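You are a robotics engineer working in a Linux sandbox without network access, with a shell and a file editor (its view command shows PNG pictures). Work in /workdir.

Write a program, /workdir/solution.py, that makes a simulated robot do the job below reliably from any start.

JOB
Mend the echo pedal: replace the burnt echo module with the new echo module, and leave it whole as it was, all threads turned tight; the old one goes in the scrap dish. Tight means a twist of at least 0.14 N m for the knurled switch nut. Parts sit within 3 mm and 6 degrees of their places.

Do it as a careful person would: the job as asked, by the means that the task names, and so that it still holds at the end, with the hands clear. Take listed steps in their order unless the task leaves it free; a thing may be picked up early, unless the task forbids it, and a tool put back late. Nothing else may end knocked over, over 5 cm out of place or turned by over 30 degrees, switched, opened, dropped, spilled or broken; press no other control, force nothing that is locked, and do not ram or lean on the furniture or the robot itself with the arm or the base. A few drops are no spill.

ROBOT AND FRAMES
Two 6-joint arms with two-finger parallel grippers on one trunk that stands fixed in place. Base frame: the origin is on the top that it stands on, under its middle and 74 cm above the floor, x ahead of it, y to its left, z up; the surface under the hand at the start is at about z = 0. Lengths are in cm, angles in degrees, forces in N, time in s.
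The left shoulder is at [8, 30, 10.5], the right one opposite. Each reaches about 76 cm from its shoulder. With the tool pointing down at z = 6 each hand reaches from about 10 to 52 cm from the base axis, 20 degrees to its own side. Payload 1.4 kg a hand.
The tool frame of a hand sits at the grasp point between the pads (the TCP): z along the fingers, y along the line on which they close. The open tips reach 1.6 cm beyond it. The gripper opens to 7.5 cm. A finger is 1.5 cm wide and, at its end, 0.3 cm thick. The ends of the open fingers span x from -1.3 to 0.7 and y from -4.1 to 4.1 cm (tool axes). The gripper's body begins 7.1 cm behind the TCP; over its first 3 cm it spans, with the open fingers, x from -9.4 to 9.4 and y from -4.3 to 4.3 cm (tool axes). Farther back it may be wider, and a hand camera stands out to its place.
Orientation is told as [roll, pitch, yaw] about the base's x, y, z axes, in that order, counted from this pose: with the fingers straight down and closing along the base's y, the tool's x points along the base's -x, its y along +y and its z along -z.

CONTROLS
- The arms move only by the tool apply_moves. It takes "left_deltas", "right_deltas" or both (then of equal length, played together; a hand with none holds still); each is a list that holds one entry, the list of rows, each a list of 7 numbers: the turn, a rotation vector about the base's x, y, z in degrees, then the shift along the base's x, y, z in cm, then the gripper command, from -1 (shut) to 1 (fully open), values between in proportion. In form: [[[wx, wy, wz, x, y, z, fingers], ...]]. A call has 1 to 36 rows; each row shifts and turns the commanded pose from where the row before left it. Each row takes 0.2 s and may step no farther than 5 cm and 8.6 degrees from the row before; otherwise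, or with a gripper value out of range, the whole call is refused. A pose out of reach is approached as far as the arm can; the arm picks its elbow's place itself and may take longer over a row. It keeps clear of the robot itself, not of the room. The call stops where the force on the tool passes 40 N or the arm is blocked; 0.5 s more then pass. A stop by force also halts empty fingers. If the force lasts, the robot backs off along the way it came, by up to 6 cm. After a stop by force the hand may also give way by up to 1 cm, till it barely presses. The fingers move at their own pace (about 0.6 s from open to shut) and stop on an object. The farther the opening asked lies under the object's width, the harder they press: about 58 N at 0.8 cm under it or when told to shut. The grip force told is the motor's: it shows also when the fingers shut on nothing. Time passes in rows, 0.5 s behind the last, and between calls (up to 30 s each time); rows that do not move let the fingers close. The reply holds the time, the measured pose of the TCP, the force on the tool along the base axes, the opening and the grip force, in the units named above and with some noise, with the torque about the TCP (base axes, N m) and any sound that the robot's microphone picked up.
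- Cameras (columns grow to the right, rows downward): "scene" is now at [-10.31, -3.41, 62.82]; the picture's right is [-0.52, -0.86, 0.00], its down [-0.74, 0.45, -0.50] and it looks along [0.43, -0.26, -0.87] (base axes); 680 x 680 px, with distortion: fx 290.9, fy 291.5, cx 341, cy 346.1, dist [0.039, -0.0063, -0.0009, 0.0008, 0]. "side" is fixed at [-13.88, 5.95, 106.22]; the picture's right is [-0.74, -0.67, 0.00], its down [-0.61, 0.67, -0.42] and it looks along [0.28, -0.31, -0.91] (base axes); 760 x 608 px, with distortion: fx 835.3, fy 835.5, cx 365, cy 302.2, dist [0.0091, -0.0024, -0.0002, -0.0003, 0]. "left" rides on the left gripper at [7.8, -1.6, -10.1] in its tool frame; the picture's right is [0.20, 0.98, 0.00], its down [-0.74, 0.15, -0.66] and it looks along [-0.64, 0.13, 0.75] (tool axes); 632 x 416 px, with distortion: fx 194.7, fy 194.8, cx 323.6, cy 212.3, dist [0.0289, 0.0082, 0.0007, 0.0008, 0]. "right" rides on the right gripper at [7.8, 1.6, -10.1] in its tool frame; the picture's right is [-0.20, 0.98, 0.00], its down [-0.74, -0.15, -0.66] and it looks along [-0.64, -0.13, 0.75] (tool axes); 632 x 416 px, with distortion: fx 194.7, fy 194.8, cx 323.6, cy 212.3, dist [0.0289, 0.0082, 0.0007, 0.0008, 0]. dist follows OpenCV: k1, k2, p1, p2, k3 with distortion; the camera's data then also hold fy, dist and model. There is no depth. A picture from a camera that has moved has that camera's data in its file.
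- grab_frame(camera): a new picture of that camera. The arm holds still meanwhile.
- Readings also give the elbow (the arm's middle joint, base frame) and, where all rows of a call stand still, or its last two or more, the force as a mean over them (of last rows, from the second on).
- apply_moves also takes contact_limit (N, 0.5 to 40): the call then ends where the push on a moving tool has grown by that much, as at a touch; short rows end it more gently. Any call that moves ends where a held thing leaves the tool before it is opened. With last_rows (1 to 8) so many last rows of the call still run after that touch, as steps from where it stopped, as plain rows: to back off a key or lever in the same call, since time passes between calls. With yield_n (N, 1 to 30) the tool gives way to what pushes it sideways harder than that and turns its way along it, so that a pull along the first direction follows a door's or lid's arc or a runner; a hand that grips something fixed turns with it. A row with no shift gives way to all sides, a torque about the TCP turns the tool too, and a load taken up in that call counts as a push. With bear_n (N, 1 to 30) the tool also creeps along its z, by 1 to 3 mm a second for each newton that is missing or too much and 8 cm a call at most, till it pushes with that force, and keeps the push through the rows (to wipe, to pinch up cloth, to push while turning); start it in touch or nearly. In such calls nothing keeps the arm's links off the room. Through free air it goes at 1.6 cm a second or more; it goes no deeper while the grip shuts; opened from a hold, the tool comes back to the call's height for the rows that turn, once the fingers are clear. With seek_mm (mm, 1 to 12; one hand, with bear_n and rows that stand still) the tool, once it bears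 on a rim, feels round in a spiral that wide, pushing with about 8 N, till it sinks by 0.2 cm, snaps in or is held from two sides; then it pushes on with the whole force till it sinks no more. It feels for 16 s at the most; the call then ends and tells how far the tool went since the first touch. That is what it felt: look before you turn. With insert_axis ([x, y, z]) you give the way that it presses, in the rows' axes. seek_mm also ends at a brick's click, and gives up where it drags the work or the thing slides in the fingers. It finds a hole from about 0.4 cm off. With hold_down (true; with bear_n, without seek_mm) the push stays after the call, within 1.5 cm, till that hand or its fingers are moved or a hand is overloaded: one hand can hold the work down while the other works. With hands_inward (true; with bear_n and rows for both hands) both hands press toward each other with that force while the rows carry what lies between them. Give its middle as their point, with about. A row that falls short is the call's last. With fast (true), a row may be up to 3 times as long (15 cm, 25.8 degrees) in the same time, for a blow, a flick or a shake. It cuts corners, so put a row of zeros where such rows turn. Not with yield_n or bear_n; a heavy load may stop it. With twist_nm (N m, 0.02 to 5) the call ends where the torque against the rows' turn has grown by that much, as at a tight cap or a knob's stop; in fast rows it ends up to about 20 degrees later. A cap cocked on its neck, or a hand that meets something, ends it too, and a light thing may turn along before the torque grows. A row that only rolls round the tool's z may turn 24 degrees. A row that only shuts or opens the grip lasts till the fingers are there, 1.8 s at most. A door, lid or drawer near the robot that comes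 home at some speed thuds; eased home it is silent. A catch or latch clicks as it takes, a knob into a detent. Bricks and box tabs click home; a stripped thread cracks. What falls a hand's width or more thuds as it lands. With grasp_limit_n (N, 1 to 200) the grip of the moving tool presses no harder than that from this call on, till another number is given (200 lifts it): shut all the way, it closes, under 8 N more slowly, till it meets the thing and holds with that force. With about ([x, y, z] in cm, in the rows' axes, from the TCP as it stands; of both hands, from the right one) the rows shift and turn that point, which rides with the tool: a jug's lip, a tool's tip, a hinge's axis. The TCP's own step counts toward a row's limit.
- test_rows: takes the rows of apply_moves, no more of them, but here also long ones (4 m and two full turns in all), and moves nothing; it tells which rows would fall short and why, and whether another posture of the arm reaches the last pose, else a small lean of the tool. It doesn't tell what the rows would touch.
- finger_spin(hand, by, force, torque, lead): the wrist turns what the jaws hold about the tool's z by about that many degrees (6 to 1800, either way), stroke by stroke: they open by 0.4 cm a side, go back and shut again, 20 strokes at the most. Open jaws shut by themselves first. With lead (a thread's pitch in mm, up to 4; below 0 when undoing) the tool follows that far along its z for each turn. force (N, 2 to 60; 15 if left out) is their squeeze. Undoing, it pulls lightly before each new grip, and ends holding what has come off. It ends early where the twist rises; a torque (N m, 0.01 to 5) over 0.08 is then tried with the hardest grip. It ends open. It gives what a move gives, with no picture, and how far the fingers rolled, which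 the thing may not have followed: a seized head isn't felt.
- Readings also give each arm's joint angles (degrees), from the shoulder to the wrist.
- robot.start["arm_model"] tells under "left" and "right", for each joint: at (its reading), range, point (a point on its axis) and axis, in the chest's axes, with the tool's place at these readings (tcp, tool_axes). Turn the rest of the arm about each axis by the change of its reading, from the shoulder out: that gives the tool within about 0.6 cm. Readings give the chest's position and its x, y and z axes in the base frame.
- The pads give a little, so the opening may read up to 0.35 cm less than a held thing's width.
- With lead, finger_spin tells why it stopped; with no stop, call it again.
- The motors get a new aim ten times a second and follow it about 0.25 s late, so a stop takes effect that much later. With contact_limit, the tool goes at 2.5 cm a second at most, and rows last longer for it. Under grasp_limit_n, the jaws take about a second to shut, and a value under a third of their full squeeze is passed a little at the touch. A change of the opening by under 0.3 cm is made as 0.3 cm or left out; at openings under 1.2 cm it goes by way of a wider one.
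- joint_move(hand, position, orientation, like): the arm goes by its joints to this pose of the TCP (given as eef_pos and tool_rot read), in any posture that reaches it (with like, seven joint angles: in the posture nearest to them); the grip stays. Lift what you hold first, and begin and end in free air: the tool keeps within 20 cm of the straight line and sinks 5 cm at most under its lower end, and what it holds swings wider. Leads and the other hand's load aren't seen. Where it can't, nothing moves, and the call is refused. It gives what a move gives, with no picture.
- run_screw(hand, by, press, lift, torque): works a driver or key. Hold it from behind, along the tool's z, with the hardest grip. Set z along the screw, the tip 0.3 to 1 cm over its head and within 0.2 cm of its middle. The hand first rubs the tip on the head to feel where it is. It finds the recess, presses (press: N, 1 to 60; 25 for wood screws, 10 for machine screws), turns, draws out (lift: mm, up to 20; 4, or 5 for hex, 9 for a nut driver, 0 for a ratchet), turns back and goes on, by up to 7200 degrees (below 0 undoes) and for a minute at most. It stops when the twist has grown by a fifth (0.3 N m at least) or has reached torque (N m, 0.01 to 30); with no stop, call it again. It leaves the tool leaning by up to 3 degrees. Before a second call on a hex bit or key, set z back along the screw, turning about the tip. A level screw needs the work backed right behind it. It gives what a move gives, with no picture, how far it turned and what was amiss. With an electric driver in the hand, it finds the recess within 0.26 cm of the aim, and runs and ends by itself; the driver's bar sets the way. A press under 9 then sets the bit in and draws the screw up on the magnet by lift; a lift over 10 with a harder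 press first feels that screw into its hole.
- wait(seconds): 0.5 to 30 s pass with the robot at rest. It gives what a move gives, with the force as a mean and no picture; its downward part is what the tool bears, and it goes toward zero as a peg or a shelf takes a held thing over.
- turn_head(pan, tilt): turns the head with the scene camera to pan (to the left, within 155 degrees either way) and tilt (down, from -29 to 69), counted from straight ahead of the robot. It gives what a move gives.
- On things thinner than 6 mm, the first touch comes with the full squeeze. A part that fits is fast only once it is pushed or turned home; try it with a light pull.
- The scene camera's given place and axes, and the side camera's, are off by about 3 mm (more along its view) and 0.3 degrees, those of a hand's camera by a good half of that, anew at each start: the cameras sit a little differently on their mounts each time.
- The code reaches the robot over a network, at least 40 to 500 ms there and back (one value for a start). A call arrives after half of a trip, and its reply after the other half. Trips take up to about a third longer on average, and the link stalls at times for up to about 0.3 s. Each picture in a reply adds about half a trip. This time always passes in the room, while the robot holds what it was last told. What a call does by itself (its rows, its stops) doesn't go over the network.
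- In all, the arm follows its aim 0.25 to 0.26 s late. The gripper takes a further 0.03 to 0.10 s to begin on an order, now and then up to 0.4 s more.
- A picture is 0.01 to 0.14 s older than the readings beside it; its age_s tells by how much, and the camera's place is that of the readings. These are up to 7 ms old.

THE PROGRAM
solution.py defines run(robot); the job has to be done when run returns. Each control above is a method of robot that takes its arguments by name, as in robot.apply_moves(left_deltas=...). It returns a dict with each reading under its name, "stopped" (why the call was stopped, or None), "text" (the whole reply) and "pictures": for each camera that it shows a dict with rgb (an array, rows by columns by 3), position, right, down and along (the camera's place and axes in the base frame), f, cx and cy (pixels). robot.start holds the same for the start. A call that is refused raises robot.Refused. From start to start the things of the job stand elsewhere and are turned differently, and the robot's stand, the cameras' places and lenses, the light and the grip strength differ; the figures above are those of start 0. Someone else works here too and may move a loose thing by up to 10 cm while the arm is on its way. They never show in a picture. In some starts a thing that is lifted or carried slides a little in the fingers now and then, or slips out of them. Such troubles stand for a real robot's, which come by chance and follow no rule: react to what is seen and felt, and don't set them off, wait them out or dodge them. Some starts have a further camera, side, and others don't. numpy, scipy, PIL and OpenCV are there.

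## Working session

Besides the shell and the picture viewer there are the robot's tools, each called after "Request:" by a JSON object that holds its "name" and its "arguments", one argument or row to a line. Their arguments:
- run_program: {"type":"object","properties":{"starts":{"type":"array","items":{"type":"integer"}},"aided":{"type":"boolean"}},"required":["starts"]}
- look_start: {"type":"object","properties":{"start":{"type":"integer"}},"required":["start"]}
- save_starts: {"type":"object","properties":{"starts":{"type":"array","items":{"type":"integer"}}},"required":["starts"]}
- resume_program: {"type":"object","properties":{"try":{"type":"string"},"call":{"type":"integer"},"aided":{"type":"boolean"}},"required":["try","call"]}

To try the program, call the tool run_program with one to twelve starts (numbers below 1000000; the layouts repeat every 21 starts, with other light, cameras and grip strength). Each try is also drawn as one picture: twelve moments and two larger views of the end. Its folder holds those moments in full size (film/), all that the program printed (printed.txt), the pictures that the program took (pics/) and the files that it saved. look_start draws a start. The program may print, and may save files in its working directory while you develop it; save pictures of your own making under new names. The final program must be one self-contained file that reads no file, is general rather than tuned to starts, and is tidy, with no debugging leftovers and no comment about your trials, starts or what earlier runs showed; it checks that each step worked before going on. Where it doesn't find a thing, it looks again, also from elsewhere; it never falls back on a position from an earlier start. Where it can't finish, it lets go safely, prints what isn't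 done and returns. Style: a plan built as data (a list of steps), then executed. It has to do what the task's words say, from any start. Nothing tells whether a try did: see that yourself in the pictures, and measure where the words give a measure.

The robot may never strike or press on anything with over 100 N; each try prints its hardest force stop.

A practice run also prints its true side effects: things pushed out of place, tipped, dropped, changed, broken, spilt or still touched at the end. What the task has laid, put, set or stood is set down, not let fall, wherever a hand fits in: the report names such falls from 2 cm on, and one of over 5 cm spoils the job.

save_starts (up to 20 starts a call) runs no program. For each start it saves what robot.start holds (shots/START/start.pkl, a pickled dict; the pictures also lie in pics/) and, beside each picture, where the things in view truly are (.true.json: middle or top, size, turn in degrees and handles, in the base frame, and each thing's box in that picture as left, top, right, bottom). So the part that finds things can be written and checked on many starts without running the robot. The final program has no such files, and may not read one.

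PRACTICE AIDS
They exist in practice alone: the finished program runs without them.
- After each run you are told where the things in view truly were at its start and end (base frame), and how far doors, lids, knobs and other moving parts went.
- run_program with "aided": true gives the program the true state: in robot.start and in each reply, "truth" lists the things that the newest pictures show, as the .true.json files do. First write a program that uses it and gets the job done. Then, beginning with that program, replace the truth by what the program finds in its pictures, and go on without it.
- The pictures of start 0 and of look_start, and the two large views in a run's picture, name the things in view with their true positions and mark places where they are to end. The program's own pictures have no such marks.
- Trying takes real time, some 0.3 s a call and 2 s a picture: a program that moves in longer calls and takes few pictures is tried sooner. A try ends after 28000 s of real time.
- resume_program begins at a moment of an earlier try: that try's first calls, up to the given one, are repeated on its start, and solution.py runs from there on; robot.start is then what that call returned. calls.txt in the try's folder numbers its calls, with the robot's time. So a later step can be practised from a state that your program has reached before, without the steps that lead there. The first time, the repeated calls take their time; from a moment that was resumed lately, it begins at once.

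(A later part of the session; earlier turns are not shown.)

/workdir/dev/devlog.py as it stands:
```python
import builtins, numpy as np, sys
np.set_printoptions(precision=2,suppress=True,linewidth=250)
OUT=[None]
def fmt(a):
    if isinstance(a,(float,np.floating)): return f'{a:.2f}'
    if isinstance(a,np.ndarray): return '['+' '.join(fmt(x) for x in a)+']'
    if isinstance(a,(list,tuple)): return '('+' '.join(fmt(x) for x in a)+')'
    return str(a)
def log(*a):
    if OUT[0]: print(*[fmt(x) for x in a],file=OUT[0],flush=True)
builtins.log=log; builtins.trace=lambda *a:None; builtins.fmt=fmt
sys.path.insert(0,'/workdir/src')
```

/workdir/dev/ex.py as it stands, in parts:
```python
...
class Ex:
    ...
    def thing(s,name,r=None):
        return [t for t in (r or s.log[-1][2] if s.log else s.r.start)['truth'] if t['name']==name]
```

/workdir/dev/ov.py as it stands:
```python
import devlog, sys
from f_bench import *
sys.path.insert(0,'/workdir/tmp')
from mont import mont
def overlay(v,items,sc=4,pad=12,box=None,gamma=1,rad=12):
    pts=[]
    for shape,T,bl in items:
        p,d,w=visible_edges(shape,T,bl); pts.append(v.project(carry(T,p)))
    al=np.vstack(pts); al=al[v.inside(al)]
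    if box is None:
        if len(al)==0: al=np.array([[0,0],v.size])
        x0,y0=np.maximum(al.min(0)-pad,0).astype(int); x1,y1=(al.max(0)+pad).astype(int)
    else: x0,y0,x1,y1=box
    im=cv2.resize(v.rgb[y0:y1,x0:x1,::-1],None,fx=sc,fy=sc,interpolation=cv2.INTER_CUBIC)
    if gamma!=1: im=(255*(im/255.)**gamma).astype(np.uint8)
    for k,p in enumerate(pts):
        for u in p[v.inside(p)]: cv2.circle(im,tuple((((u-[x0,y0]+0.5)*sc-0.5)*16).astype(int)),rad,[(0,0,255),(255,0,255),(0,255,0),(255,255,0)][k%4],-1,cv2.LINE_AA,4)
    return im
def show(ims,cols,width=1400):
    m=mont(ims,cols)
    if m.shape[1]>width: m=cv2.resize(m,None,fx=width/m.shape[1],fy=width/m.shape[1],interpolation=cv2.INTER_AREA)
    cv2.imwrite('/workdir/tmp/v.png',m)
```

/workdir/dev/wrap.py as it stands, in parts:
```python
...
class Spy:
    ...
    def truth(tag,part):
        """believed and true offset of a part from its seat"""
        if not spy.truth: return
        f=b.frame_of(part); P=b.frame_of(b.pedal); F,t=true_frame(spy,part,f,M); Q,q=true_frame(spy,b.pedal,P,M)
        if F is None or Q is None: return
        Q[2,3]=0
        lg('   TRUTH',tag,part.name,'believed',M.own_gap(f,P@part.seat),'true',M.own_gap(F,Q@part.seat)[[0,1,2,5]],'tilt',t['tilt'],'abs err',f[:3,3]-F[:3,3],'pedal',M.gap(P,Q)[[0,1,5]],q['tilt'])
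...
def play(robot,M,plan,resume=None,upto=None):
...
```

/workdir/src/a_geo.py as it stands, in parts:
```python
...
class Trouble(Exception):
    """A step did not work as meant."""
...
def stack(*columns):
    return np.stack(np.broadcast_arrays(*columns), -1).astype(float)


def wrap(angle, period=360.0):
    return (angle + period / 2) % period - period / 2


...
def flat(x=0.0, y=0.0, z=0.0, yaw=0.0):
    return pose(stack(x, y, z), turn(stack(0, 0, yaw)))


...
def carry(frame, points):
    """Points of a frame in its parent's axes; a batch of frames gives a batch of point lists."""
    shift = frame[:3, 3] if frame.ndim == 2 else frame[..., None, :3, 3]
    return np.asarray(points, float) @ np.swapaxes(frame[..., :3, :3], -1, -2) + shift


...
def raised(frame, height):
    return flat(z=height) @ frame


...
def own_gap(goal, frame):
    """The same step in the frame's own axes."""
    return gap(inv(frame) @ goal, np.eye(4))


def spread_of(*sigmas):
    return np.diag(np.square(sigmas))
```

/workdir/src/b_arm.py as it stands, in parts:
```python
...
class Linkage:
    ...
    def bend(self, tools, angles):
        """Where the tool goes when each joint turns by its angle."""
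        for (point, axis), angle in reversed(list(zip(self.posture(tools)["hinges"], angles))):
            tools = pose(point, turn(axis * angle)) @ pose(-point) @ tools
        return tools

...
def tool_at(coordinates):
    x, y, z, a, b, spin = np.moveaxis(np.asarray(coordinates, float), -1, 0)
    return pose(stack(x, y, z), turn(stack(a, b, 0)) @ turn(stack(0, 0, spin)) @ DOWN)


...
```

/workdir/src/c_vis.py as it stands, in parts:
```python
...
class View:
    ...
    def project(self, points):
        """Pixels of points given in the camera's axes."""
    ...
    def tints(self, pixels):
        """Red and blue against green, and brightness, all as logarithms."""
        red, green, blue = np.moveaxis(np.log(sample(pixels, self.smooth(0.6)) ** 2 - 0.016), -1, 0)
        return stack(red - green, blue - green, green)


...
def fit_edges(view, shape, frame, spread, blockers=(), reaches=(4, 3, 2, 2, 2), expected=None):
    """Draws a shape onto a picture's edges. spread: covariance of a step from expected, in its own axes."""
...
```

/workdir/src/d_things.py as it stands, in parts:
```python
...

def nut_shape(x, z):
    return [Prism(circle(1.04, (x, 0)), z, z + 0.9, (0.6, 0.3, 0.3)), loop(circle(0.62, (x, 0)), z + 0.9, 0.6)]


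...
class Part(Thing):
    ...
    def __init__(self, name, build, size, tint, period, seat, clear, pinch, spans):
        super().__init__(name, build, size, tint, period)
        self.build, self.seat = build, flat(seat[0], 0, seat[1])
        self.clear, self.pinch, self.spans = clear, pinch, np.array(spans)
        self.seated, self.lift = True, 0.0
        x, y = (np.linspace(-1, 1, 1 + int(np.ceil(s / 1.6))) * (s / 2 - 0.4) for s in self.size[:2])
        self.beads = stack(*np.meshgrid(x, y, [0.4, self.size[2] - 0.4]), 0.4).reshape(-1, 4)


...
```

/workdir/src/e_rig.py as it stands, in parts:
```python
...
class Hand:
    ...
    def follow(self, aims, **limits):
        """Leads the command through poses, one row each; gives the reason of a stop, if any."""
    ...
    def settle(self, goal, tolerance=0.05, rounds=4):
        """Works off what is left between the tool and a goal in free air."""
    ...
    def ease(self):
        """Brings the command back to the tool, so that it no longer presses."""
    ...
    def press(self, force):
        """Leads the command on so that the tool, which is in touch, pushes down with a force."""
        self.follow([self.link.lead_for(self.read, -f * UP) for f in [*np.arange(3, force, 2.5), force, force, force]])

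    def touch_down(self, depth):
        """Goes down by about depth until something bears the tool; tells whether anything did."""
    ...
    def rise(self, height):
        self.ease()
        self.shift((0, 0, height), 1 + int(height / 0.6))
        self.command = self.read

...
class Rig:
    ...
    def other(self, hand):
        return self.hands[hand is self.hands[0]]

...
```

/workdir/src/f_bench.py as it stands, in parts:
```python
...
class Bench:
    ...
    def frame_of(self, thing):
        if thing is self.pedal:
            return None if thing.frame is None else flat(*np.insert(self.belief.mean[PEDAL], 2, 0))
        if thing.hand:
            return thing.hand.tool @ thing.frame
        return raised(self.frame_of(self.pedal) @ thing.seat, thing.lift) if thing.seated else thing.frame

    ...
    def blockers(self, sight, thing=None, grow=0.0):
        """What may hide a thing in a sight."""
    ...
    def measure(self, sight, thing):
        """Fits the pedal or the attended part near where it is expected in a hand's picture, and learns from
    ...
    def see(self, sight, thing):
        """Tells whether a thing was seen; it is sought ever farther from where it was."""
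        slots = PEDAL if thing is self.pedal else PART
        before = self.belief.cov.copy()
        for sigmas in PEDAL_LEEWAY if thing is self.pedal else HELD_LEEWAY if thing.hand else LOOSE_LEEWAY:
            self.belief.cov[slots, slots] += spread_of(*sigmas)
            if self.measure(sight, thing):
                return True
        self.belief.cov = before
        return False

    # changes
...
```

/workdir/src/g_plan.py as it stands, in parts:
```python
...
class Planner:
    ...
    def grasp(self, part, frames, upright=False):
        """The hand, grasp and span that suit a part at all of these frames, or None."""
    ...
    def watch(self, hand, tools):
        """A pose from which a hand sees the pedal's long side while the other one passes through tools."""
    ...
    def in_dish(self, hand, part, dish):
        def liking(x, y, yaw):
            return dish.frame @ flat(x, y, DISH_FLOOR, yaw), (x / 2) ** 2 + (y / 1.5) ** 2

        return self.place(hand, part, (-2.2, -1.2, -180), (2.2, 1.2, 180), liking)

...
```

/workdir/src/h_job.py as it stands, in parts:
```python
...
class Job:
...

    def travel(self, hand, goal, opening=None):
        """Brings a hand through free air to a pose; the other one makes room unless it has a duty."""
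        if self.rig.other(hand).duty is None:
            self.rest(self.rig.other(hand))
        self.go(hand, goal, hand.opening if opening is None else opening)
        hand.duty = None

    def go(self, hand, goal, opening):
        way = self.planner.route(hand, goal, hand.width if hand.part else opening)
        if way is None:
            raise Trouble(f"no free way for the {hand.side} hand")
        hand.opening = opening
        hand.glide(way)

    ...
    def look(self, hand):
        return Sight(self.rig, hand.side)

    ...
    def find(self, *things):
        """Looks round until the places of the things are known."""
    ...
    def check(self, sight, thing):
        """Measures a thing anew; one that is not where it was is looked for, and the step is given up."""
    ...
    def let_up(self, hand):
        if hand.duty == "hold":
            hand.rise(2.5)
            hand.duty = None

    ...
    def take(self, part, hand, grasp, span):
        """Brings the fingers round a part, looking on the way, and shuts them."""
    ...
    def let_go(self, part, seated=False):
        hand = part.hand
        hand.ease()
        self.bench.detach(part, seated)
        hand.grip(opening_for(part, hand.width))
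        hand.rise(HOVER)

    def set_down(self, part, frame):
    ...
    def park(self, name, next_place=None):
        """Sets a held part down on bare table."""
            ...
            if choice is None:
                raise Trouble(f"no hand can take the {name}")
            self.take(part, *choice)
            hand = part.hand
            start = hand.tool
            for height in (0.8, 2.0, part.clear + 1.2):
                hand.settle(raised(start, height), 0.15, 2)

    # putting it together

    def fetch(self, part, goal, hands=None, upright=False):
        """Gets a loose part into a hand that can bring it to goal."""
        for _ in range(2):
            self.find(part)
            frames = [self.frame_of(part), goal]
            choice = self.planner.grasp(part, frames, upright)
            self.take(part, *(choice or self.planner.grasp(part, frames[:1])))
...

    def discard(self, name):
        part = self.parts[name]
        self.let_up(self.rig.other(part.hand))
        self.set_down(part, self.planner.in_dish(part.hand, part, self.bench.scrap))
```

View /workdir/tmp/v.png

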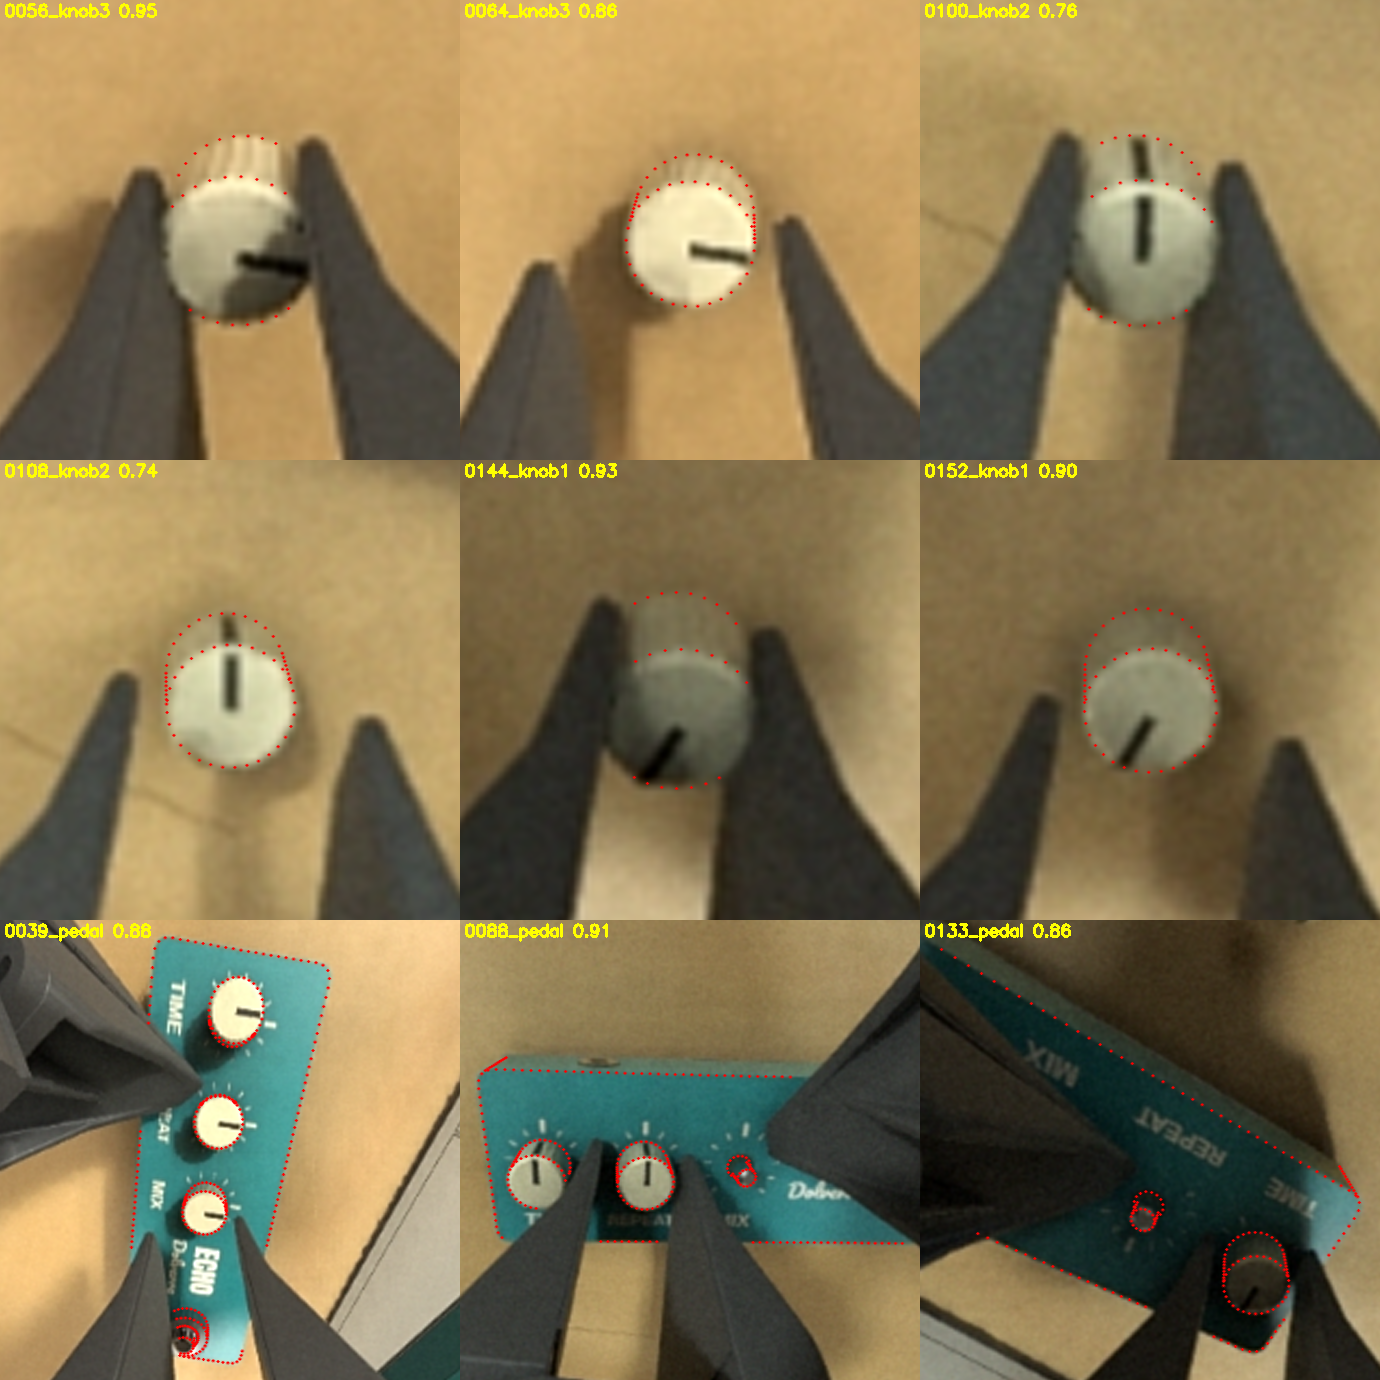

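Request:
{"name": "resume_program", "arguments": {
  "try": "019_start8",
  "call": 152,
  "aided": true
}}

```text
start 8: the program ran to its end; ended at 683 s after 226 calls; force stops 0; side effects: none; picture: runs/020_start8/film.png
truly, at the start (base frame, cm): echo pedal base middle [24.3, -7.7, 2.7], turned -77.0 degrees; echo pedal cover middle [24.3, -7.6, 2.2], turned -77.0 degrees; new echo module middle [14.2, 10.8, 1.3], turned -95.0 degrees; knurled switch nut middle [25.8, -13.8, 4.1], turned -77.0 degrees; pedal knob middle [22.9, -1.6, 4.6], turned -77.0 degrees; pedal knob middle [23.6, -4.7, 4.6], turned -77.0 degrees; pedal knob middle [24.4, -7.8, 4.6], turned -77.0 degrees; scrap dish top [22.5, -40.2, 0.4], turned -106.0 degrees; patch lead middle [34.7, 33.7, 0.7]; power plug middle [46.7, 31.6, 0.9], turned -90.0 degrees; power plug middle [46.7, 35.6, 0.9], turned -90.0 degrees; power plug middle [46.7, 38.8, 0.9], turned -90.0 degrees; patch lead middle [34.7, 40.9, 0.7]; patch plug middle [24.8, 31.6, 1.1], turned -90.0 degrees; patch lead tray middle [31.2, 40.8, 0.5], turned -90.0 degrees; power plug middle [46.7, 42.8, 0.9], turned -90.0 degrees
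truly, at the end (base frame, cm): echo pedal base middle [24.0, -7.7, 2.7], turned -77.0 degrees; echo pedal cover middle [23.3, -24.6, 1.6], turned -168.0 degrees; new echo module middle [14.2, 10.8, 1.3], turned -95.0 degrees; knurled switch nut middle [17.3, -19.4, 0.5], turned -44.0 degrees; pedal knob middle [26.8, 5.8, 0.8], turned -54.0 degrees; pedal knob middle [15.5, -6.6, 0.8], turned -59.0 degrees; pedal knob middle [15.5, -13.1, 0.8], turned -78.0 degrees; burnt echo module middle [21.0, -39.8, 1.3], turned 70.0 degrees; scrap dish top [22.5, -40.2, 0.4], turned -106.0 degrees; scrap dish middle [22.5, -40.2, 0.7], turned -106.0 degrees; patch plug middle [24.8, 42.8, 1.1], turned -90.0 degrees; patch plug middle [24.8, 46.0, 1.1], turned -90.0 degrees; patch plug middle [24.8, 38.8, 1.1], turned -90.0 degrees; patch plug middle [24.8, 50.0, 1.1], turned -90.0 degrees; patch plug middle [24.8, 35.6, 1.1], turned -90.0 degrees; patch lead tray middle [31.2, 40.8, 0.5], turned -90.0 degrees
done 682.2
```

```bash
cd /workdir; grep -v -e mount -e route runs/020_start8/out.txt | cut -c1-150 | awk 'NR<28 || /stroke|lift test/ || f{print} /== park nut/{f=1}'; cd dev; python tr.py 20 '*nut' '*cover' '*burnt'
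```

```text
152 STATE 152 step 9 t 0
152 == unscrew nut
152 pair right [127.26 158.16 -7.10 -1.17 17.19 -26.16 102.40] 4.32
154 measure left pedal 0.87 262 4.31 [0.25 0.15 0.20 0.80 -0.27 0.20] [0.35 0.37 0.44 0.47 0.72 0.61]
156 settled left [-0.03 0.03 0.02 0.03 0.13 0.08]
157 measure left pedal 0.86 249 1.39 [0.05 0.14 0.07 0.32 -0.04 0.16] [0.24 0.15 0.28 0.36 0.51 0.31]
161 settled left [-0.07 -0.03 0.09 -0.12 -0.08 -0.21]
162 touch left [0.12 -0.22 0.57 -0.98 -0.48 0.04] [-0.70 -0.50 2.00]
163 holding left [1.53 -3.43 14.56] [-0.46 0.04 -0.39 -0.28 0.98 -0.07]
165 measure right pedal 0.85 205 0.41 [0.01 -0.17 -0.03 -0.16 -0.06 0.40] [0.31 0.42 0.25 0.73 0.46 0.77]
167 measure right pedal 0.85 198 0.15 [-0.03 -0.02 0.00 -0.01 -0.03 0.05] [0.10 0.26 0.16 0.55 0.34 0.33]
171 settled right [0.03 0.03 0.11 0.19 -0.06 -0.18]
172 shut nut 2.07 2.15
173 stroke 0.04 None [0.19 -0.02 0.02 -0.02 0.69 -0.23] [1.40 0.70 1.50] [0.05 -0.15 0.01] 2.07
176 measure right pedal 0.86 198 0.20 [0.06 0.04 -0.00 0.05 0.06 -0.12] [0.21 0.30 0.21 0.58 0.34 0.77]
179 settled right [0.04 -0.00 -0.02 -0.16 -0.02 0.28]
180 shut nut 1.96 2.15
181 stroke 0.09 None [0.03 0.11 0.19 0.26 0.48 -0.79] [0.20 0.50 0.70] [0.24 -0.12 -0.11] 1.93
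184 measure right pedal 0.86 196 0.31 [-0.01 -0.01 -0.01 -0.01 0.11 -0.16] [0.20 0.30 0.21 0.58 0.34 0.78]
187 settled right [0.03 -0.03 -0.05 -0.08 0.02 0.19]
188 shut nut 2.07 2.15
189 stroke 0.13 None [0.14 0.07 0.18 0.25 0.20 -0.70] [3.40 4.20 2.30] [-0.08 -0.03 -0.14] 2.07
192 measure right pedal 0.84 197 0.11 [0.01 0.02 -0.00 -0.02 0.06 -0.16] [0.19 0.28 0.20 0.55 0.31 0.78]
196 settled right [0.03 0.09 0.07 -0.03 -0.19 0.27]
197 shut nut 1.96 2.15
198 stroke 0.18 None [0.05 0.10 0.09 0.16 0.40 -0.38] [2.30 1.60 1.90] [0.08 -0.29 -0.10] 1.96
201 measure right pedal 0.86 194 0.13 [0.03 -0.05 0.00 -0.06 -0.00 -0.06] [0.20 0.29 0.20 0.57 0.33 0.77]
207 stroke 0.22 None [0.09 0.10 0.11 -0.25 0.11 -1.08] [2.40 3.80 2.40] [0.11 -0.28 -0.14] 2.07
216 stroke 0.26 None [0.07 0.13 0.15 0.43 -0.09 -0.55] [0.80 -0.10 2.30] [0.21 -0.14 -0.12] 1.93
225 stroke 0.31 None [0.06 0.16 0.21 0.34 -0.18 -0.19] [3.20 2.60 3.10] [-0.02 0.05 -0.12] 2.07
226 lift test 0.19
236 stroke 0.35 None [0.07 0.12 0.12 0.67 0.03 -0.29] [2.00 2.20 1.00] [-0.16 -0.13 -0.10] 1.93
237 lift test 0.21
247 stroke 0.40 None [0.09 0.17 0.18 0.40 -0.28 -0.15] [4.20 4.10 2.40] [-0.16 0.11 -0.09] 2.07
248 lift test 0.10
256 stroke 0.44 None [0.11 0.21 0.28 0.42 -0.34 -0.75] [2.00 2.00 3.00] [0.05 0.12 -0.08] 1.93
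257 lift test 0.11
265 stroke 0.48 None [0.10 0.22 0.24 0.67 0.13 -0.96] [-1.60 0.30 1.50] [0.10 0.04 -0.12] 2.07
266 lift test 0.10
273 stroke 0.53 None [0.13 0.19 0.22 0.82 0.16 -0.73] [2.00 3.00 4.20] [-0.07 0.00 -0.10] 1.93
274 lift test 0.21
283 stroke 0.57 None [0.11 0.26 0.16 0.76 -0.53 -0.28] [4.30 2.80 4.20] [-0.17 0.20 -0.11] 2.07
284 lift test 0.10
291 stroke 0.62 None [0.19 0.15 0.18 0.29 0.17 -0.59] [-2.10 -0.70 0.20] [-0.02 -0.07 -0.12] 1.93
292 lift test 0.51
297 place nut [17.88 -18.64 116.77] 1.43
300 measure right nut 0.93 32 0.54 [0.01 0.00 0.11 -0.12 0.31 -0.04] [0.20 0.10 0.17 0.71 1.00 1.24]
302 settled right [0.06 0.01 0.00 0.03 0.11 -0.05]
303 touch right [0.04 -0.07 0.44 0.00 -0.00 -0.20] [-1.30 0.10 5.00]
303 set down nut [-0.01 -0.08 0.14 -0.03 -0.11 -0.15]
307 measure right nut 0.94 45 0.07 [-0.01 0.10 0.04 0.07 0.08 0.23] [0.60 0.56 0.19 0.55 0.65 8.06]
307 STATE 307 step 11 t 567.50
307 == lift_off cover
307 grasp cover right [137.97 -2.84 -0.02] 0.13
309 measure right pedal 0.84 258 1.84 [-0.13 0.39 0.23 0.63 0.31 0.03] [0.27 0.31 0.25 0.57 0.50 0.70]
313 settled right [0.06 -0.03 0.18 -0.24 -0.24 -0.06]
314 measure right pedal 0.83 256 0.51 [-0.07 0.08 0.03 0.05 0.02 -0.10] [0.17 0.19 0.14 0.43 0.38 0.30]
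318 settled right [-0.01 0.11 0.05 0.15 0.17 0.38]
319 measure right pedal 0.74 224 0.27 [0.02 -0.03 0.01 0.01 -0.11 0.06] [0.13 0.15 0.12 0.39 0.33 0.26]
323 settled right [0.05 -0.10 -0.03 -0.03 0.13 -0.07]
324 shut cover 5.77 5.80
326 settled right [-0.05 -0.01 0.07 0.11 -0.06 -0.00]
328 settled right [-0.07 0.04 -0.03 0.09 -0.04 -0.00]
330 settled right [0.05 -0.05 0.04 0.04 -0.01 -0.10]
330 STATE 330 step 12 t 594.00
330 == park cover
330 place cover [23.63 -24.04 14.69] 4.10
332 measure right cover 0.90 171 1.55 [-0.15 0.00 -0.00 0.01 -0.22 -0.30] [0.13 0.05 0.06 0.60 1.07 1.05]
334 settled right [-0.02 -0.04 -0.02 0.19 0.05 0.36]
335 touch right [0.05 -0.09 0.24 0.02 -0.10 0.00] [-0.10 1.70 4.50]
336 touch right [0.07 -0.08 0.42 0.17 -0.27 0.00] [0.60 0.40 4.30]
336 set down cover [0.11 -0.04 -0.15 -0.02 -0.31 -0.36]
340 measure right cover 0.95 228 0.68 [0.04 0.03 -0.09 0.17 -0.53 0.26] [0.62 0.54 0.20 0.45 0.77 8.05]
340 STATE 340 step 13 t 608.50
340 == pull_off burnt module
340 pair right [24.30 16.89 -1.06 -1.05 17.45 -18.67 -80.15] 5.49
343 measure left pedal 0.79 477 2.59 [-0.13 -0.10 0.04 0.15 0.10 -0.93] [0.37 0.45 0.35 0.45 0.77 0.86]
346 settled left [-0.02 0.00 0.03 0.13 0.23 -0.08]
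347 measure left pedal 0.76 487 0.44 [-0.05 0.03 -0.02 -0.07 -0.07 -0.01] [0.23 0.09 0.21 0.33 0.53 0.29]
349 settled left [0.07 0.04 0.05 -0.09 -0.07 0.25]
350 touch left [0.13 -0.27 0.59 -0.92 -0.36 0.12] [-1.50 -0.30 3.40]
351 holding left [-1.10 -0.69 22.42] [-0.55 -0.01 -0.69 0.20 1.52 -0.62]
353 measure right pedal 0.78 504 1.66 [-0.14 -0.17 -0.18 -0.28 -0.22 0.18] [0.27 0.39 0.25 0.70 0.41 0.76]
355 settled right [0.03 -0.07 -0.09 -0.18 0.12 0.04]
356 measure right pedal 0.77 472 0.31 [-0.03 -0.01 -0.01 0.07 -0.08 0.04] [0.09 0.24 0.16 0.53 0.27 0.33]
360 settled right [-0.13 -0.07 -0.03 -0.06 0.25 -0.05]
361 measure right pedal 0.74 425 0.71 [0.02 0.01 -0.01 0.13 -0.07 -0.00] [0.06 0.21 0.15 0.49 0.24 0.23]
362 settled right [-0.01 -0.01 -0.02 -0.08 0.13 -0.05]
363 shut burnt module 3.29 3.40
364    !! apply_moves (heard: pop)
364 pull [-0.12 -0.09 -0.35 -0.29 0.32 -0.19] 2.15 0.00 [-1.70 -0.10 -3.60] 3.29 heard: pop
364 STATE 364 step 14 t 651.50
364 == discard burnt module
367 place burnt module [-0.03 -0.01 -1.31] 0.08
370 measure right burnt module 0.90 59 0.67 [0.06 0.02 -0.03 0.03 -0.38 -0.02] [0.11 0.05 0.08 0.60 1.06 1.05]
372 settled right [-0.04 -0.06 -0.01 -0.03 -0.24 0.22]
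373 touch right [0.04 -0.04 0.39 -0.38 -0.18 0.19] [0.60 -0.40 4.40]
374 touch right [0.03 -0.12 0.68 -0.85 -0.02 0.29] [0.80 0.80 7.30]
374 set down burnt module [0.06 -0.09 0.09 -0.82 0.20 0.05]
378 measure right burnt module 0.89 80 0.08 [0.06 -0.02 -0.04 0.06 0.00 -0.18] [0.55 0.60 0.18 0.76 0.53 8.05]
378 STATE 378 step 15 t 682.20
```

View /workdir/tmp/v.png

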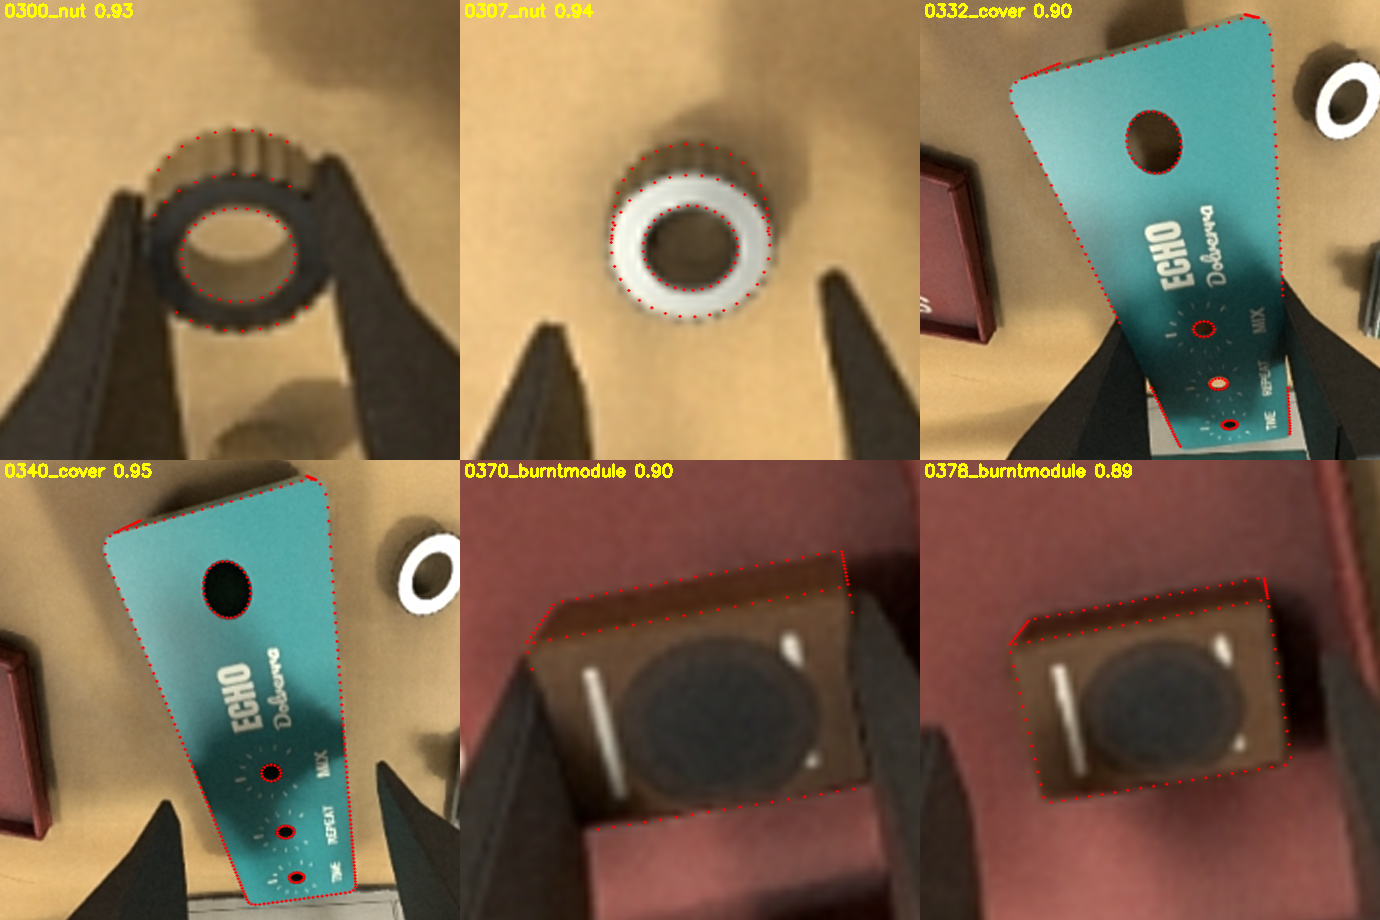

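```bash
cd /workdir; python - <<'E'
p='src/h_job.py'; s=open(p).read()
a=s.index('    # putting it together')
s=s[:a]+'''    def discard(self, name):
        part = self.parts[name]
        self.let_up(self.rig.other(part.hand))
        self.set_down(part, self.planner.in_dish(part.hand, part, self.bench.scrap))

    # putting it together

    def fetch(self, part, goal):
        """Gets a loose part into a hand that can bring it to goal."""
        for _ in range(2):
            self.find(part)
            frames = [self.frame_of(part), goal]
            choice = self.planner.grasp(part, frames)
            self.take(part, *(choice or self.planner.grasp(part, frames[:1])))
            part.hand.rise(2.5)
            if choice:
                return
            self.park(part.name, goal)
        raise Trouble(f"no hand can bring the {part.name} to its place")

    def over_seat(self, part, lift):
        """The tool's pose that holds a part over its seat."""
        return raised(self.frame_of(self.pedal) @ part.seat @ inv(part.frame), lift)

    def off_seat(self, part):
        return own_gap(self.frame_of(part), self.frame_of(self.pedal) @ part.seat)

    def observe(self, part, watcher):
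        """Measures a held part and the pedal under it."""
        sight = self.look(part.hand)
        self.check(sight, part)
        if watcher:
            sight = self.look(watcher)
        self.check(sight, self.pedal)
        if watcher:
            self.check(sight, part)
        truth("observe", part)  # dev

    def fit(self, name, force):
        part = self.parts[name]
        if part.seated:
            return
        self.find(self.pedal)
        self.fetch(part, self.frame_of(self.pedal) @ part.seat)
        hand, watcher = part.hand, None
        self.check(self.look(hand), part)
        self.travel(hand, self.over_seat(part, part.clear + 1.3))
        if part.size[0] > 4:
            watcher = self.rig.other(hand)
            self.go(watcher, self.planner.watch(watcher, [self.over_seat(part, lift) for lift in (0, 3, 6)]), 0.0)
            watcher.duty = None
        for lift in (part.clear + 0.6, part.entry + 0.2, part.entry + 0.2):
            self.observe(part, watcher)
            hand.settle(self.over_seat(part, lift), 0.04)
        self.observe(part, watcher)
        hand.touch_down(part.entry + 0.2)
        log("touched", self.off_seat(part))  # dev
        self.observe(part, watcher)
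        if force:
            hand.press(force)
            log("pressed", self.off_seat(part), hand.force, self.rig.heard)  # dev
            hand.ease()
            self.observe(part, watcher)
        self.let_go(part, True)
        self.check(self.look(hand), self.pedal)
        truth("released", part)  # dev
'''
s=s.replace('''    def travel(self, hand, goal, opening=None):''','''    def travel(self, hand, goal, opening=None):''')
open(p,'w').write(s)
p='src/d_things.py'; s=open(p).read()
s=s.replace("self.clear, self.pinch, self.spans = clear, pinch, np.array(spans)","self.clear, self.entry, self.pinch, self.spans = clear, min(clear, 1.85), pinch, np.array(spans)")
open(p,'w').write(s)
p='src/f_bench.py'; s=open(p).read()
s=s.replace('''            if self.measure(sight, thing):
                return True
''','''            if self.measure(sight, thing):
                if thing.name.startswith("knob"):
                    thing.frame = thing.frame @ flat(yaw=pointer_yaw(sight.view, inv(sight.camera) @ self.frame_of(thing)))
                return True
''')
open(p,'w').write(s)
p='src/d_things.py'; s=open(p).read()
s=s.replace('''def nut_shape(''','''def pointer_yaw(view, frame):
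    """By how much a knob's dark pointer is turned from the y axis of its frame (camera axes); 0 if unseen."""
    yaws = np.arange(-180.0, 180.0)
    lines = stack(*np.meshgrid([-0.18, 0, 0.18], np.linspace(0.3, 0.66, 7), indexing="ij"), 1.5).reshape(-1, 3)
    light = view.tints(view.project(carry(frame @ flat(yaw=yaws), lines)))[..., 2].reshape(len(yaws), 3, -1)
    dark = np.median(light[:, [0, 2]].min(1) - light[:, 1], 1)
    best = yaws[np.argmax(dark)]
    weights = np.maximum(dark - dark.max() / 2, 0) * (np.abs(wrap(yaws - best)) < 20)
    log("pointer", dark.max(), best, np.average(wrap(yaws - best), weights=weights + 1e-9))  # dev
    return best + np.average(wrap(yaws - best), weights=weights) if dark.max() > 0.2 else 0.0


def nut_shape(''')
open(p,'w').write(s)
E
cat > solution.py <<'E'
import sys; sys.path.insert(0,'/workdir/dev')
import wrap
import h_job as M
PLAN=[("survey",),("calibrate","left"),("calibrate","right"),("pull_off","knob 3"),("park","knob 3"),("pull_off","knob 2"),("park","knob 2"),("pull_off","knob 1"),("park","knob 1"),
("unscrew","nut"),("park","nut"),("lift_off","cover"),("park","cover"),("pull_off","burnt module"),("discard","burnt module"),("fit","new module",28),("fit","cover",8),("fit","nut",0)]
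def run(robot): wrap.play(robot,M,PLAN,'/workdir/runs/020_start8/state378.pkl')
E
```

```text
(no output)
```

Request:
{"name": "resume_program", "arguments": {
  "try": "020_start8",
  "call": 378,
  "aided": true
}}

```text
start 8: the program ran to its end; ended at 770 s after 65 calls; force stops 0; side effects: ep cover is still touched; picture: runs/021_start8/film.png
truly, at the start (base frame, cm): echo pedal base middle [24.3, -7.7, 2.7], turned -77.0 degrees; echo pedal cover middle [24.3, -7.6, 2.2], turned -77.0 degrees; new echo module middle [14.2, 10.8, 1.3], turned -95.0 degrees; knurled switch nut middle [25.8, -13.8, 4.1], turned -77.0 degrees; pedal knob middle [22.9, -1.6, 4.6], turned -77.0 degrees; pedal knob middle [23.6, -4.7, 4.6], turned -77.0 degrees; pedal knob middle [24.4, -7.8, 4.6], turned -77.0 degrees; scrap dish top [22.5, -40.2, 0.4], turned -106.0 degrees; patch lead middle [34.7, 33.7, 0.7]; power plug middle [46.7, 31.6, 0.9], turned -90.0 degrees; power plug middle [46.7, 35.6, 0.9], turned -90.0 degrees; power plug middle [46.7, 38.8, 0.9], turned -90.0 degrees; patch lead middle [34.7, 40.9, 0.7]; patch plug middle [24.8, 31.6, 1.1], turned -90.0 degrees; patch lead tray middle [31.2, 40.8, 0.5], turned -90.0 degrees; power plug middle [46.7, 42.8, 0.9], turned -90.0 degrees
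truly, at the end (base frame, cm): echo pedal base middle [24.0, -7.7, 2.7], turned -77.0 degrees; echo pedal cover middle [24.1, -7.7, 8.4], turned -77.0 degrees; new echo module middle [24.8, -10.7, 2.4], turned -79.0 degrees; knurled switch nut middle [17.3, -19.4, 0.5], turned -44.0 degrees; pedal knob middle [26.8, 5.8, 0.8], turned -54.0 degrees; pedal knob middle [15.5, -6.6, 0.8], turned -59.0 degrees; pedal knob middle [15.5, -13.1, 0.8], turned -78.0 degrees; burnt echo module middle [21.0, -39.8, 1.3], turned 70.0 degrees; scrap dish top [22.5, -40.2, 0.4], turned -106.0 degrees; spares dish middle [14.6, 10.7, 0.7], turned -95.0 degrees; echo pedal leaflet middle [43.1, -11.3, 13.3], turned -87.0 degrees; patch plug middle [24.8, 31.6, 1.1], turned -90.0 degrees; patch plug middle [24.8, 35.6, 1.1], turned -90.0 degrees; patch lead middle [34.7, 33.7, 0.7]; patch plug middle [24.8, 38.8, 1.1], turned -90.0 degrees; scrap dish middle [22.5, -40.2, 0.7], turned -106.0 degrees
FAILED 16 fit ['cover', 8] Trouble('the cover is not where it was')
```

```bash
cd /workdir; grep -v -e mount runs/021_start8/out.txt | cut -c1-180 | head -90; cd dev; python tr.py 21 '*new'
```

```text
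378 STATE 378 step 15 t 0
378 == fit new module 28
379 spot new module ((0.67 85.30 [13.68 10.11 0.40]) (0.93 76.00 [14.38 10.72 0.28]))
379 grasp new module right [-157.14 -7.50 0.00] 0.40
379 route right [6.26 0.00 0.00 0.00] 0.00
381 measure right new module 0.89 74 3.00 [-0.76 -0.57 0.38 -0.00 0.93 -0.29] [0.60 0.67 0.36 0.53 0.78 8.06]
385 settled right [0.05 0.08 0.20 -0.01 -0.09 0.19]
386 measure right new module 0.87 81 0.72 [-0.03 -0.05 0.14 0.06 0.30 0.64] [0.24 0.12 0.22 0.51 0.61 1.78]
390 settled right [0.01 0.05 0.27 0.19 -0.24 -0.29]
391 measure right new module 0.87 81 2.52 [-0.00 0.14 0.10 -0.04 0.25 -0.09] [0.19 0.10 0.17 0.51 0.57 1.21]
395 settled right [0.03 0.02 -0.10 -0.10 -0.09 0.12]
396 shut new module 3.29 3.40
398 measure right new module 0.85 57 0.52 [-0.05 0.00 -0.01 -0.10 0.74 -0.16] [0.16 0.05 0.13 0.60 1.16 1.05]
398 route right [9.07 0.00 0.00 0.00] 0.00
400 measure right new module 0.93 57 0.09 [-0.01 -0.00 -0.02 -0.06 -0.07 -0.06] [0.10 0.05 0.10 0.64 1.01 0.94]
400 measure right pedal 0.77 306 2.31 [0.41 0.08 -0.15 -0.15 -0.25 -0.38] [0.32 0.35 0.27 0.64 0.54 0.81]
400    TRUTH observe new module believed [-0.57 0.19 2.94 0.80 1.17 0.25] true [-0.48 0.22 3.00 0.00] tilt 1 abs err [0.29 0.82 -0.06] pedal [0.26 0.72 2.00] 0
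404 settled right [0.02 -0.03 0.07 0.08 -0.29 0.06]
405 measure right new module 0.90 55 0.07 [-0.02 -0.00 -0.01 -0.02 0.20 0.03] [0.09 0.05 0.09 0.68 0.91 0.89]
405 measure right pedal 0.73 341 0.26 [0.03 -0.01 -0.03 -0.05 -0.00 0.05] [0.13 0.17 0.15 0.42 0.36 0.28]
405    TRUTH observe new module believed [-0.01 0.04 1.18 -0.16 0.27 -0.05] true [0.00 0.10 1.30 0.00] tilt 1 abs err [0.30 0.74 -0.12] pedal [0.26 0.71 2.02] 0
409 settled right [-0.02 0.01 0.04 0.14 0.27 -0.26]
410 measure right new module 0.93 55 0.03 [-0.00 -0.01 0.00 -0.02 0.11 0.05] [0.08 0.05 0.08 0.71 0.86 0.86]
410 measure right pedal 0.72 332 1.07 [-0.04 -0.07 -0.01 -0.11 0.03 0.18] [0.10 0.11 0.07 0.31 0.28 0.29]
410    TRUTH observe new module believed [0.12 0.15 0.80 0.34 -0.01 0.20] true [0.12 0.18 0.90 0.00] tilt 1 abs err [0.34 0.75 -0.10] pedal [0.26 0.72 2.04] 0
414 settled right [0.07 0.03 0.01 0.16 -0.06 0.00]
415 measure right new module 0.91 55 0.03 [-0.01 0.00 -0.00 -0.07 0.12 0.02] [0.08 0.05 0.08 0.75 0.83 0.85]
415 measure right pedal 0.71 334 0.84 [-0.05 0.01 0.02 0.02 0.07 0.13] [0.06 0.06 0.07 0.27 0.24 0.30]
415    TRUTH observe new module believed [0.11 0.02 0.84 -0.10 0.01 -0.07] true [0.20 0.06 0.90 0.00] tilt 1 abs err [0.30 0.83 -0.06] pedal [0.25 0.73 2.06] 0
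416 touch right [0.15 0.19 0.68 0.41 -0.41 -0.05] [1.30 -0.20 4.10]
416 touched [-0.10 0.12 0.36 0.29 0.21 -0.16]
417 measure right new module 0.97 51 0.00 [-0.00 0.00 -0.00 0.01 0.02 0.02] [0.08 0.05 0.07 0.78 0.82 0.85]
417 measure right pedal 0.72 332 0.14 [-0.01 -0.02 -0.02 -0.06 0.01 0.02] [0.10 0.12 0.08 0.31 0.25 0.27]
417    TRUTH observe new module believed [-0.02 0.20 0.43 0.39 0.33 -0.09] true [0.03 0.20 0.50 0.00] tilt 1 abs err [0.35 0.80 -0.07] pedal [0.25 0.73 2.06] 0
418 pressed [-0.02 -0.07 0.15 -0.15 0.51 -0.19] [-0.57 -0.10 23.65] 
420 measure right new module 0.97 51 0.01 [0.01 -0.00 0.00 -0.03 -0.03 -0.02] [0.08 0.05 0.07 0.81 0.81 0.85]
420 measure right pedal 0.70 331 0.17 [-0.02 -0.00 -0.00 -0.05 0.01 -0.05] [0.08 0.09 0.08 0.27 0.24 0.24]
420    TRUTH observe new module believed [-0.01 0.19 0.42 0.48 0.69 -0.06] true [0.03 0.20 0.50 0.00] tilt 1 abs err [0.34 0.80 -0.08] pedal [0.26 0.73 2.04] 0
423 measure right pedal 0.72 468 2.14 [0.11 0.01 -0.02 -0.04 -0.12 -0.03] [0.17 0.23 0.18 0.46 0.35 0.25]
423    TRUTH released new module believed [0.00 0.00 0.00 0.00 0.00 0.00] true [0.00 0.10 0.30 -2.00] tilt 9 abs err [0.27 0.73 -0.30] pedal [0.27 0.72 2.07] 0
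423 STATE 423 step 16 t 738.30
423 == fit cover 8
423 grasp cover right [180.00 -3.80 -0.07] 0.19
423 route right [6.44 0.00 0.00 0.00] 0.00
425 measure right cover 0.94 228 0.88 [0.11 0.17 -0.03 0.12 -0.46 -0.36] [0.58 0.54 0.18 0.46 0.64 8.05]
428 settled right [0.04 0.01 0.08 0.15 -0.16 0.02]
429 measure right cover 0.92 228 0.43 [0.05 -0.01 -0.02 0.21 -0.18 0.10] [0.24 0.07 0.13 0.44 0.53 0.57]
431 settled right [0.02 0.00 0.02 0.01 0.01 0.12]
432 measure right cover 0.94 228 5.95 [0.05 -0.08 -0.03 0.22 -0.10 0.09] [0.20 0.04 0.11 0.41 0.46 0.54]
436 settled right [-0.03 -0.01 0.03 -0.04 -0.12 0.01]
437 shut cover 5.77 5.80
439 measure right cover 0.93 196 0.11 [0.01 0.01 -0.02 -0.01 -0.07 0.09] [0.13 0.05 0.08 0.60 1.08 1.05]
439 route right [10.29 0.00 0.00 0.00] 0.00
440 watch [-5.17 14.48 8.80 -11.35 -39.53 3.36] 6.31
440 route left [8.80 0.00 0.00 0.00] 0.00
442 measure right cover 0.85 196 0.19 [-0.01 -0.00 -0.01 -0.07 0.11 0.01] [0.04 0.04 0.04 0.56 0.40 0.37]
443 measure left pedal 0.61 393 1.10 [0.08 -0.06 0.11 0.21 0.01 0.14] [0.39 0.49 0.49 0.46 0.82 0.81]
443 measure left cover 0.98 36 0.89 [-0.07 -0.04 -0.07 0.13 0.37 -0.09] [0.28 0.27 0.24 0.86 0.66 0.79]
443 measure left cover 0.95 36 0.09 [-0.04 -0.00 -0.07 0.27 0.42 -0.32] [0.38 0.37 0.35 5.07 5.04 3.10]
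443 Traceback (most recent call last):
  File "/workdir/dev/wrap.py", line 64, in play
    try: getattr(job,action)(*args)
         ~~~~~~~~~~~~~~~~~~~^^^^^^^
  File "/workdir/src/h_job.py", line 309, in fit
    self.observe(part, watcher)
    ~~~~~~~~~~~~^^^^^^^^^^^^^^^
  File "/workdir/src/h_job.py", line 292, in observe
    self.check(sight, part)
    ~~~~~~~~~~^^^^^^^^^^^^^
  File "/workdir/src/h_job.py", line 73, in check
    raise Trouble(f"the {thing.name} is not where it was")
a_geo.Trouble: the cover is not where it was
```

View /workdir/tmp/v.png

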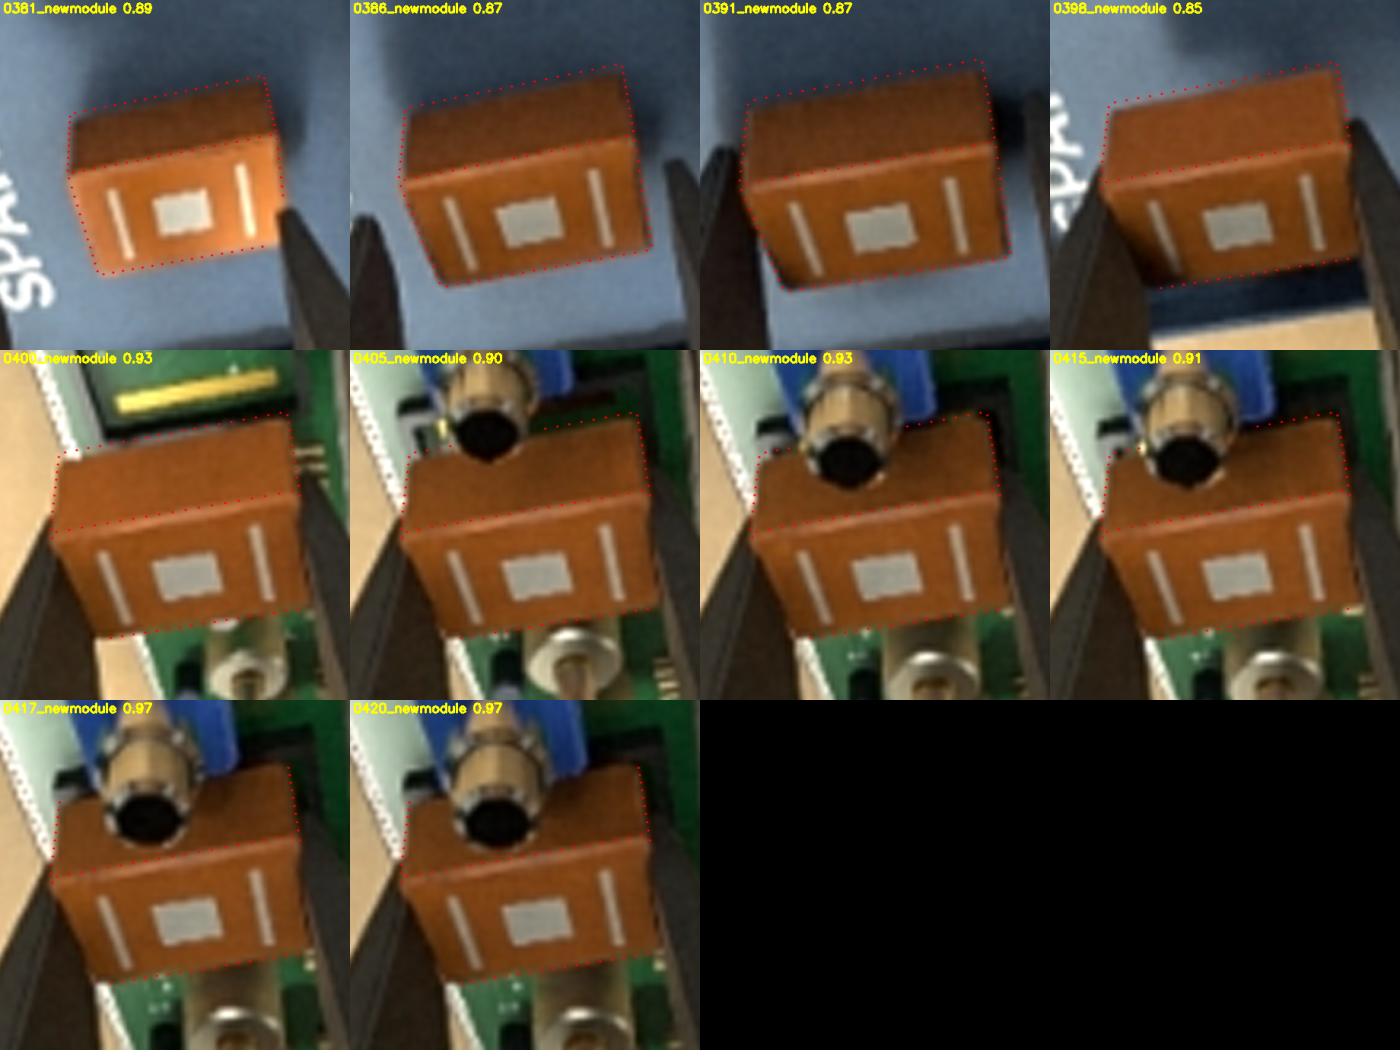

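```bash
cd /workdir; cat > solution.py <<'E'
import sys; sys.path.insert(0,'/workdir/dev')
import wrap, pickle
import h_job as M
from h_job import *
PLAN=[("survey",),("calibrate","left"),("calibrate","right")]
def run(robot):
    job=wrap.play(robot,M,PLAN); data={}
    for hand in job.rig.hands:
        c=job.frame_of(job.pedal)[:2,3]; heading=np.degrees(np.arctan2(*(c-hand.link.base[:2])[::-1]))
        job.travel(hand,tool_at([*c,10,0,0,heading]),4.5); base=hand.read; hand.command=base; D=data[hand.side]=[]
        sg=np.array([1,1,-1,1,1,1.])
        for a in [2,2,*np.arange(1.7,-2.01,-0.3),-1.9,*np.arange(-1.6,2.01,0.3),2.0]:
            hand.follow([hand.link.bend(base,a*sg)]*2)
            r=hand.read; s=job.look(hand); P=job.frame_of(job.pedal)
            f=fit_edges(s.view,job.pedal.shape,inv(s.camera)@P,spread_of(.5,.5,.5,2,2,2),job.bench.blockers(s,job.pedal),(6,5,4,3,2,2,2))
            D.append((a*sg,base,r,hand.read,P@inv(f.frame)@inv(hand.mount),f.match,hand.force,hand.moment))
        data[hand.side+'link']=hand.link
    pickle.dump(data,open('fric.pkl','wb'))
E
```

```text
(no output)
```

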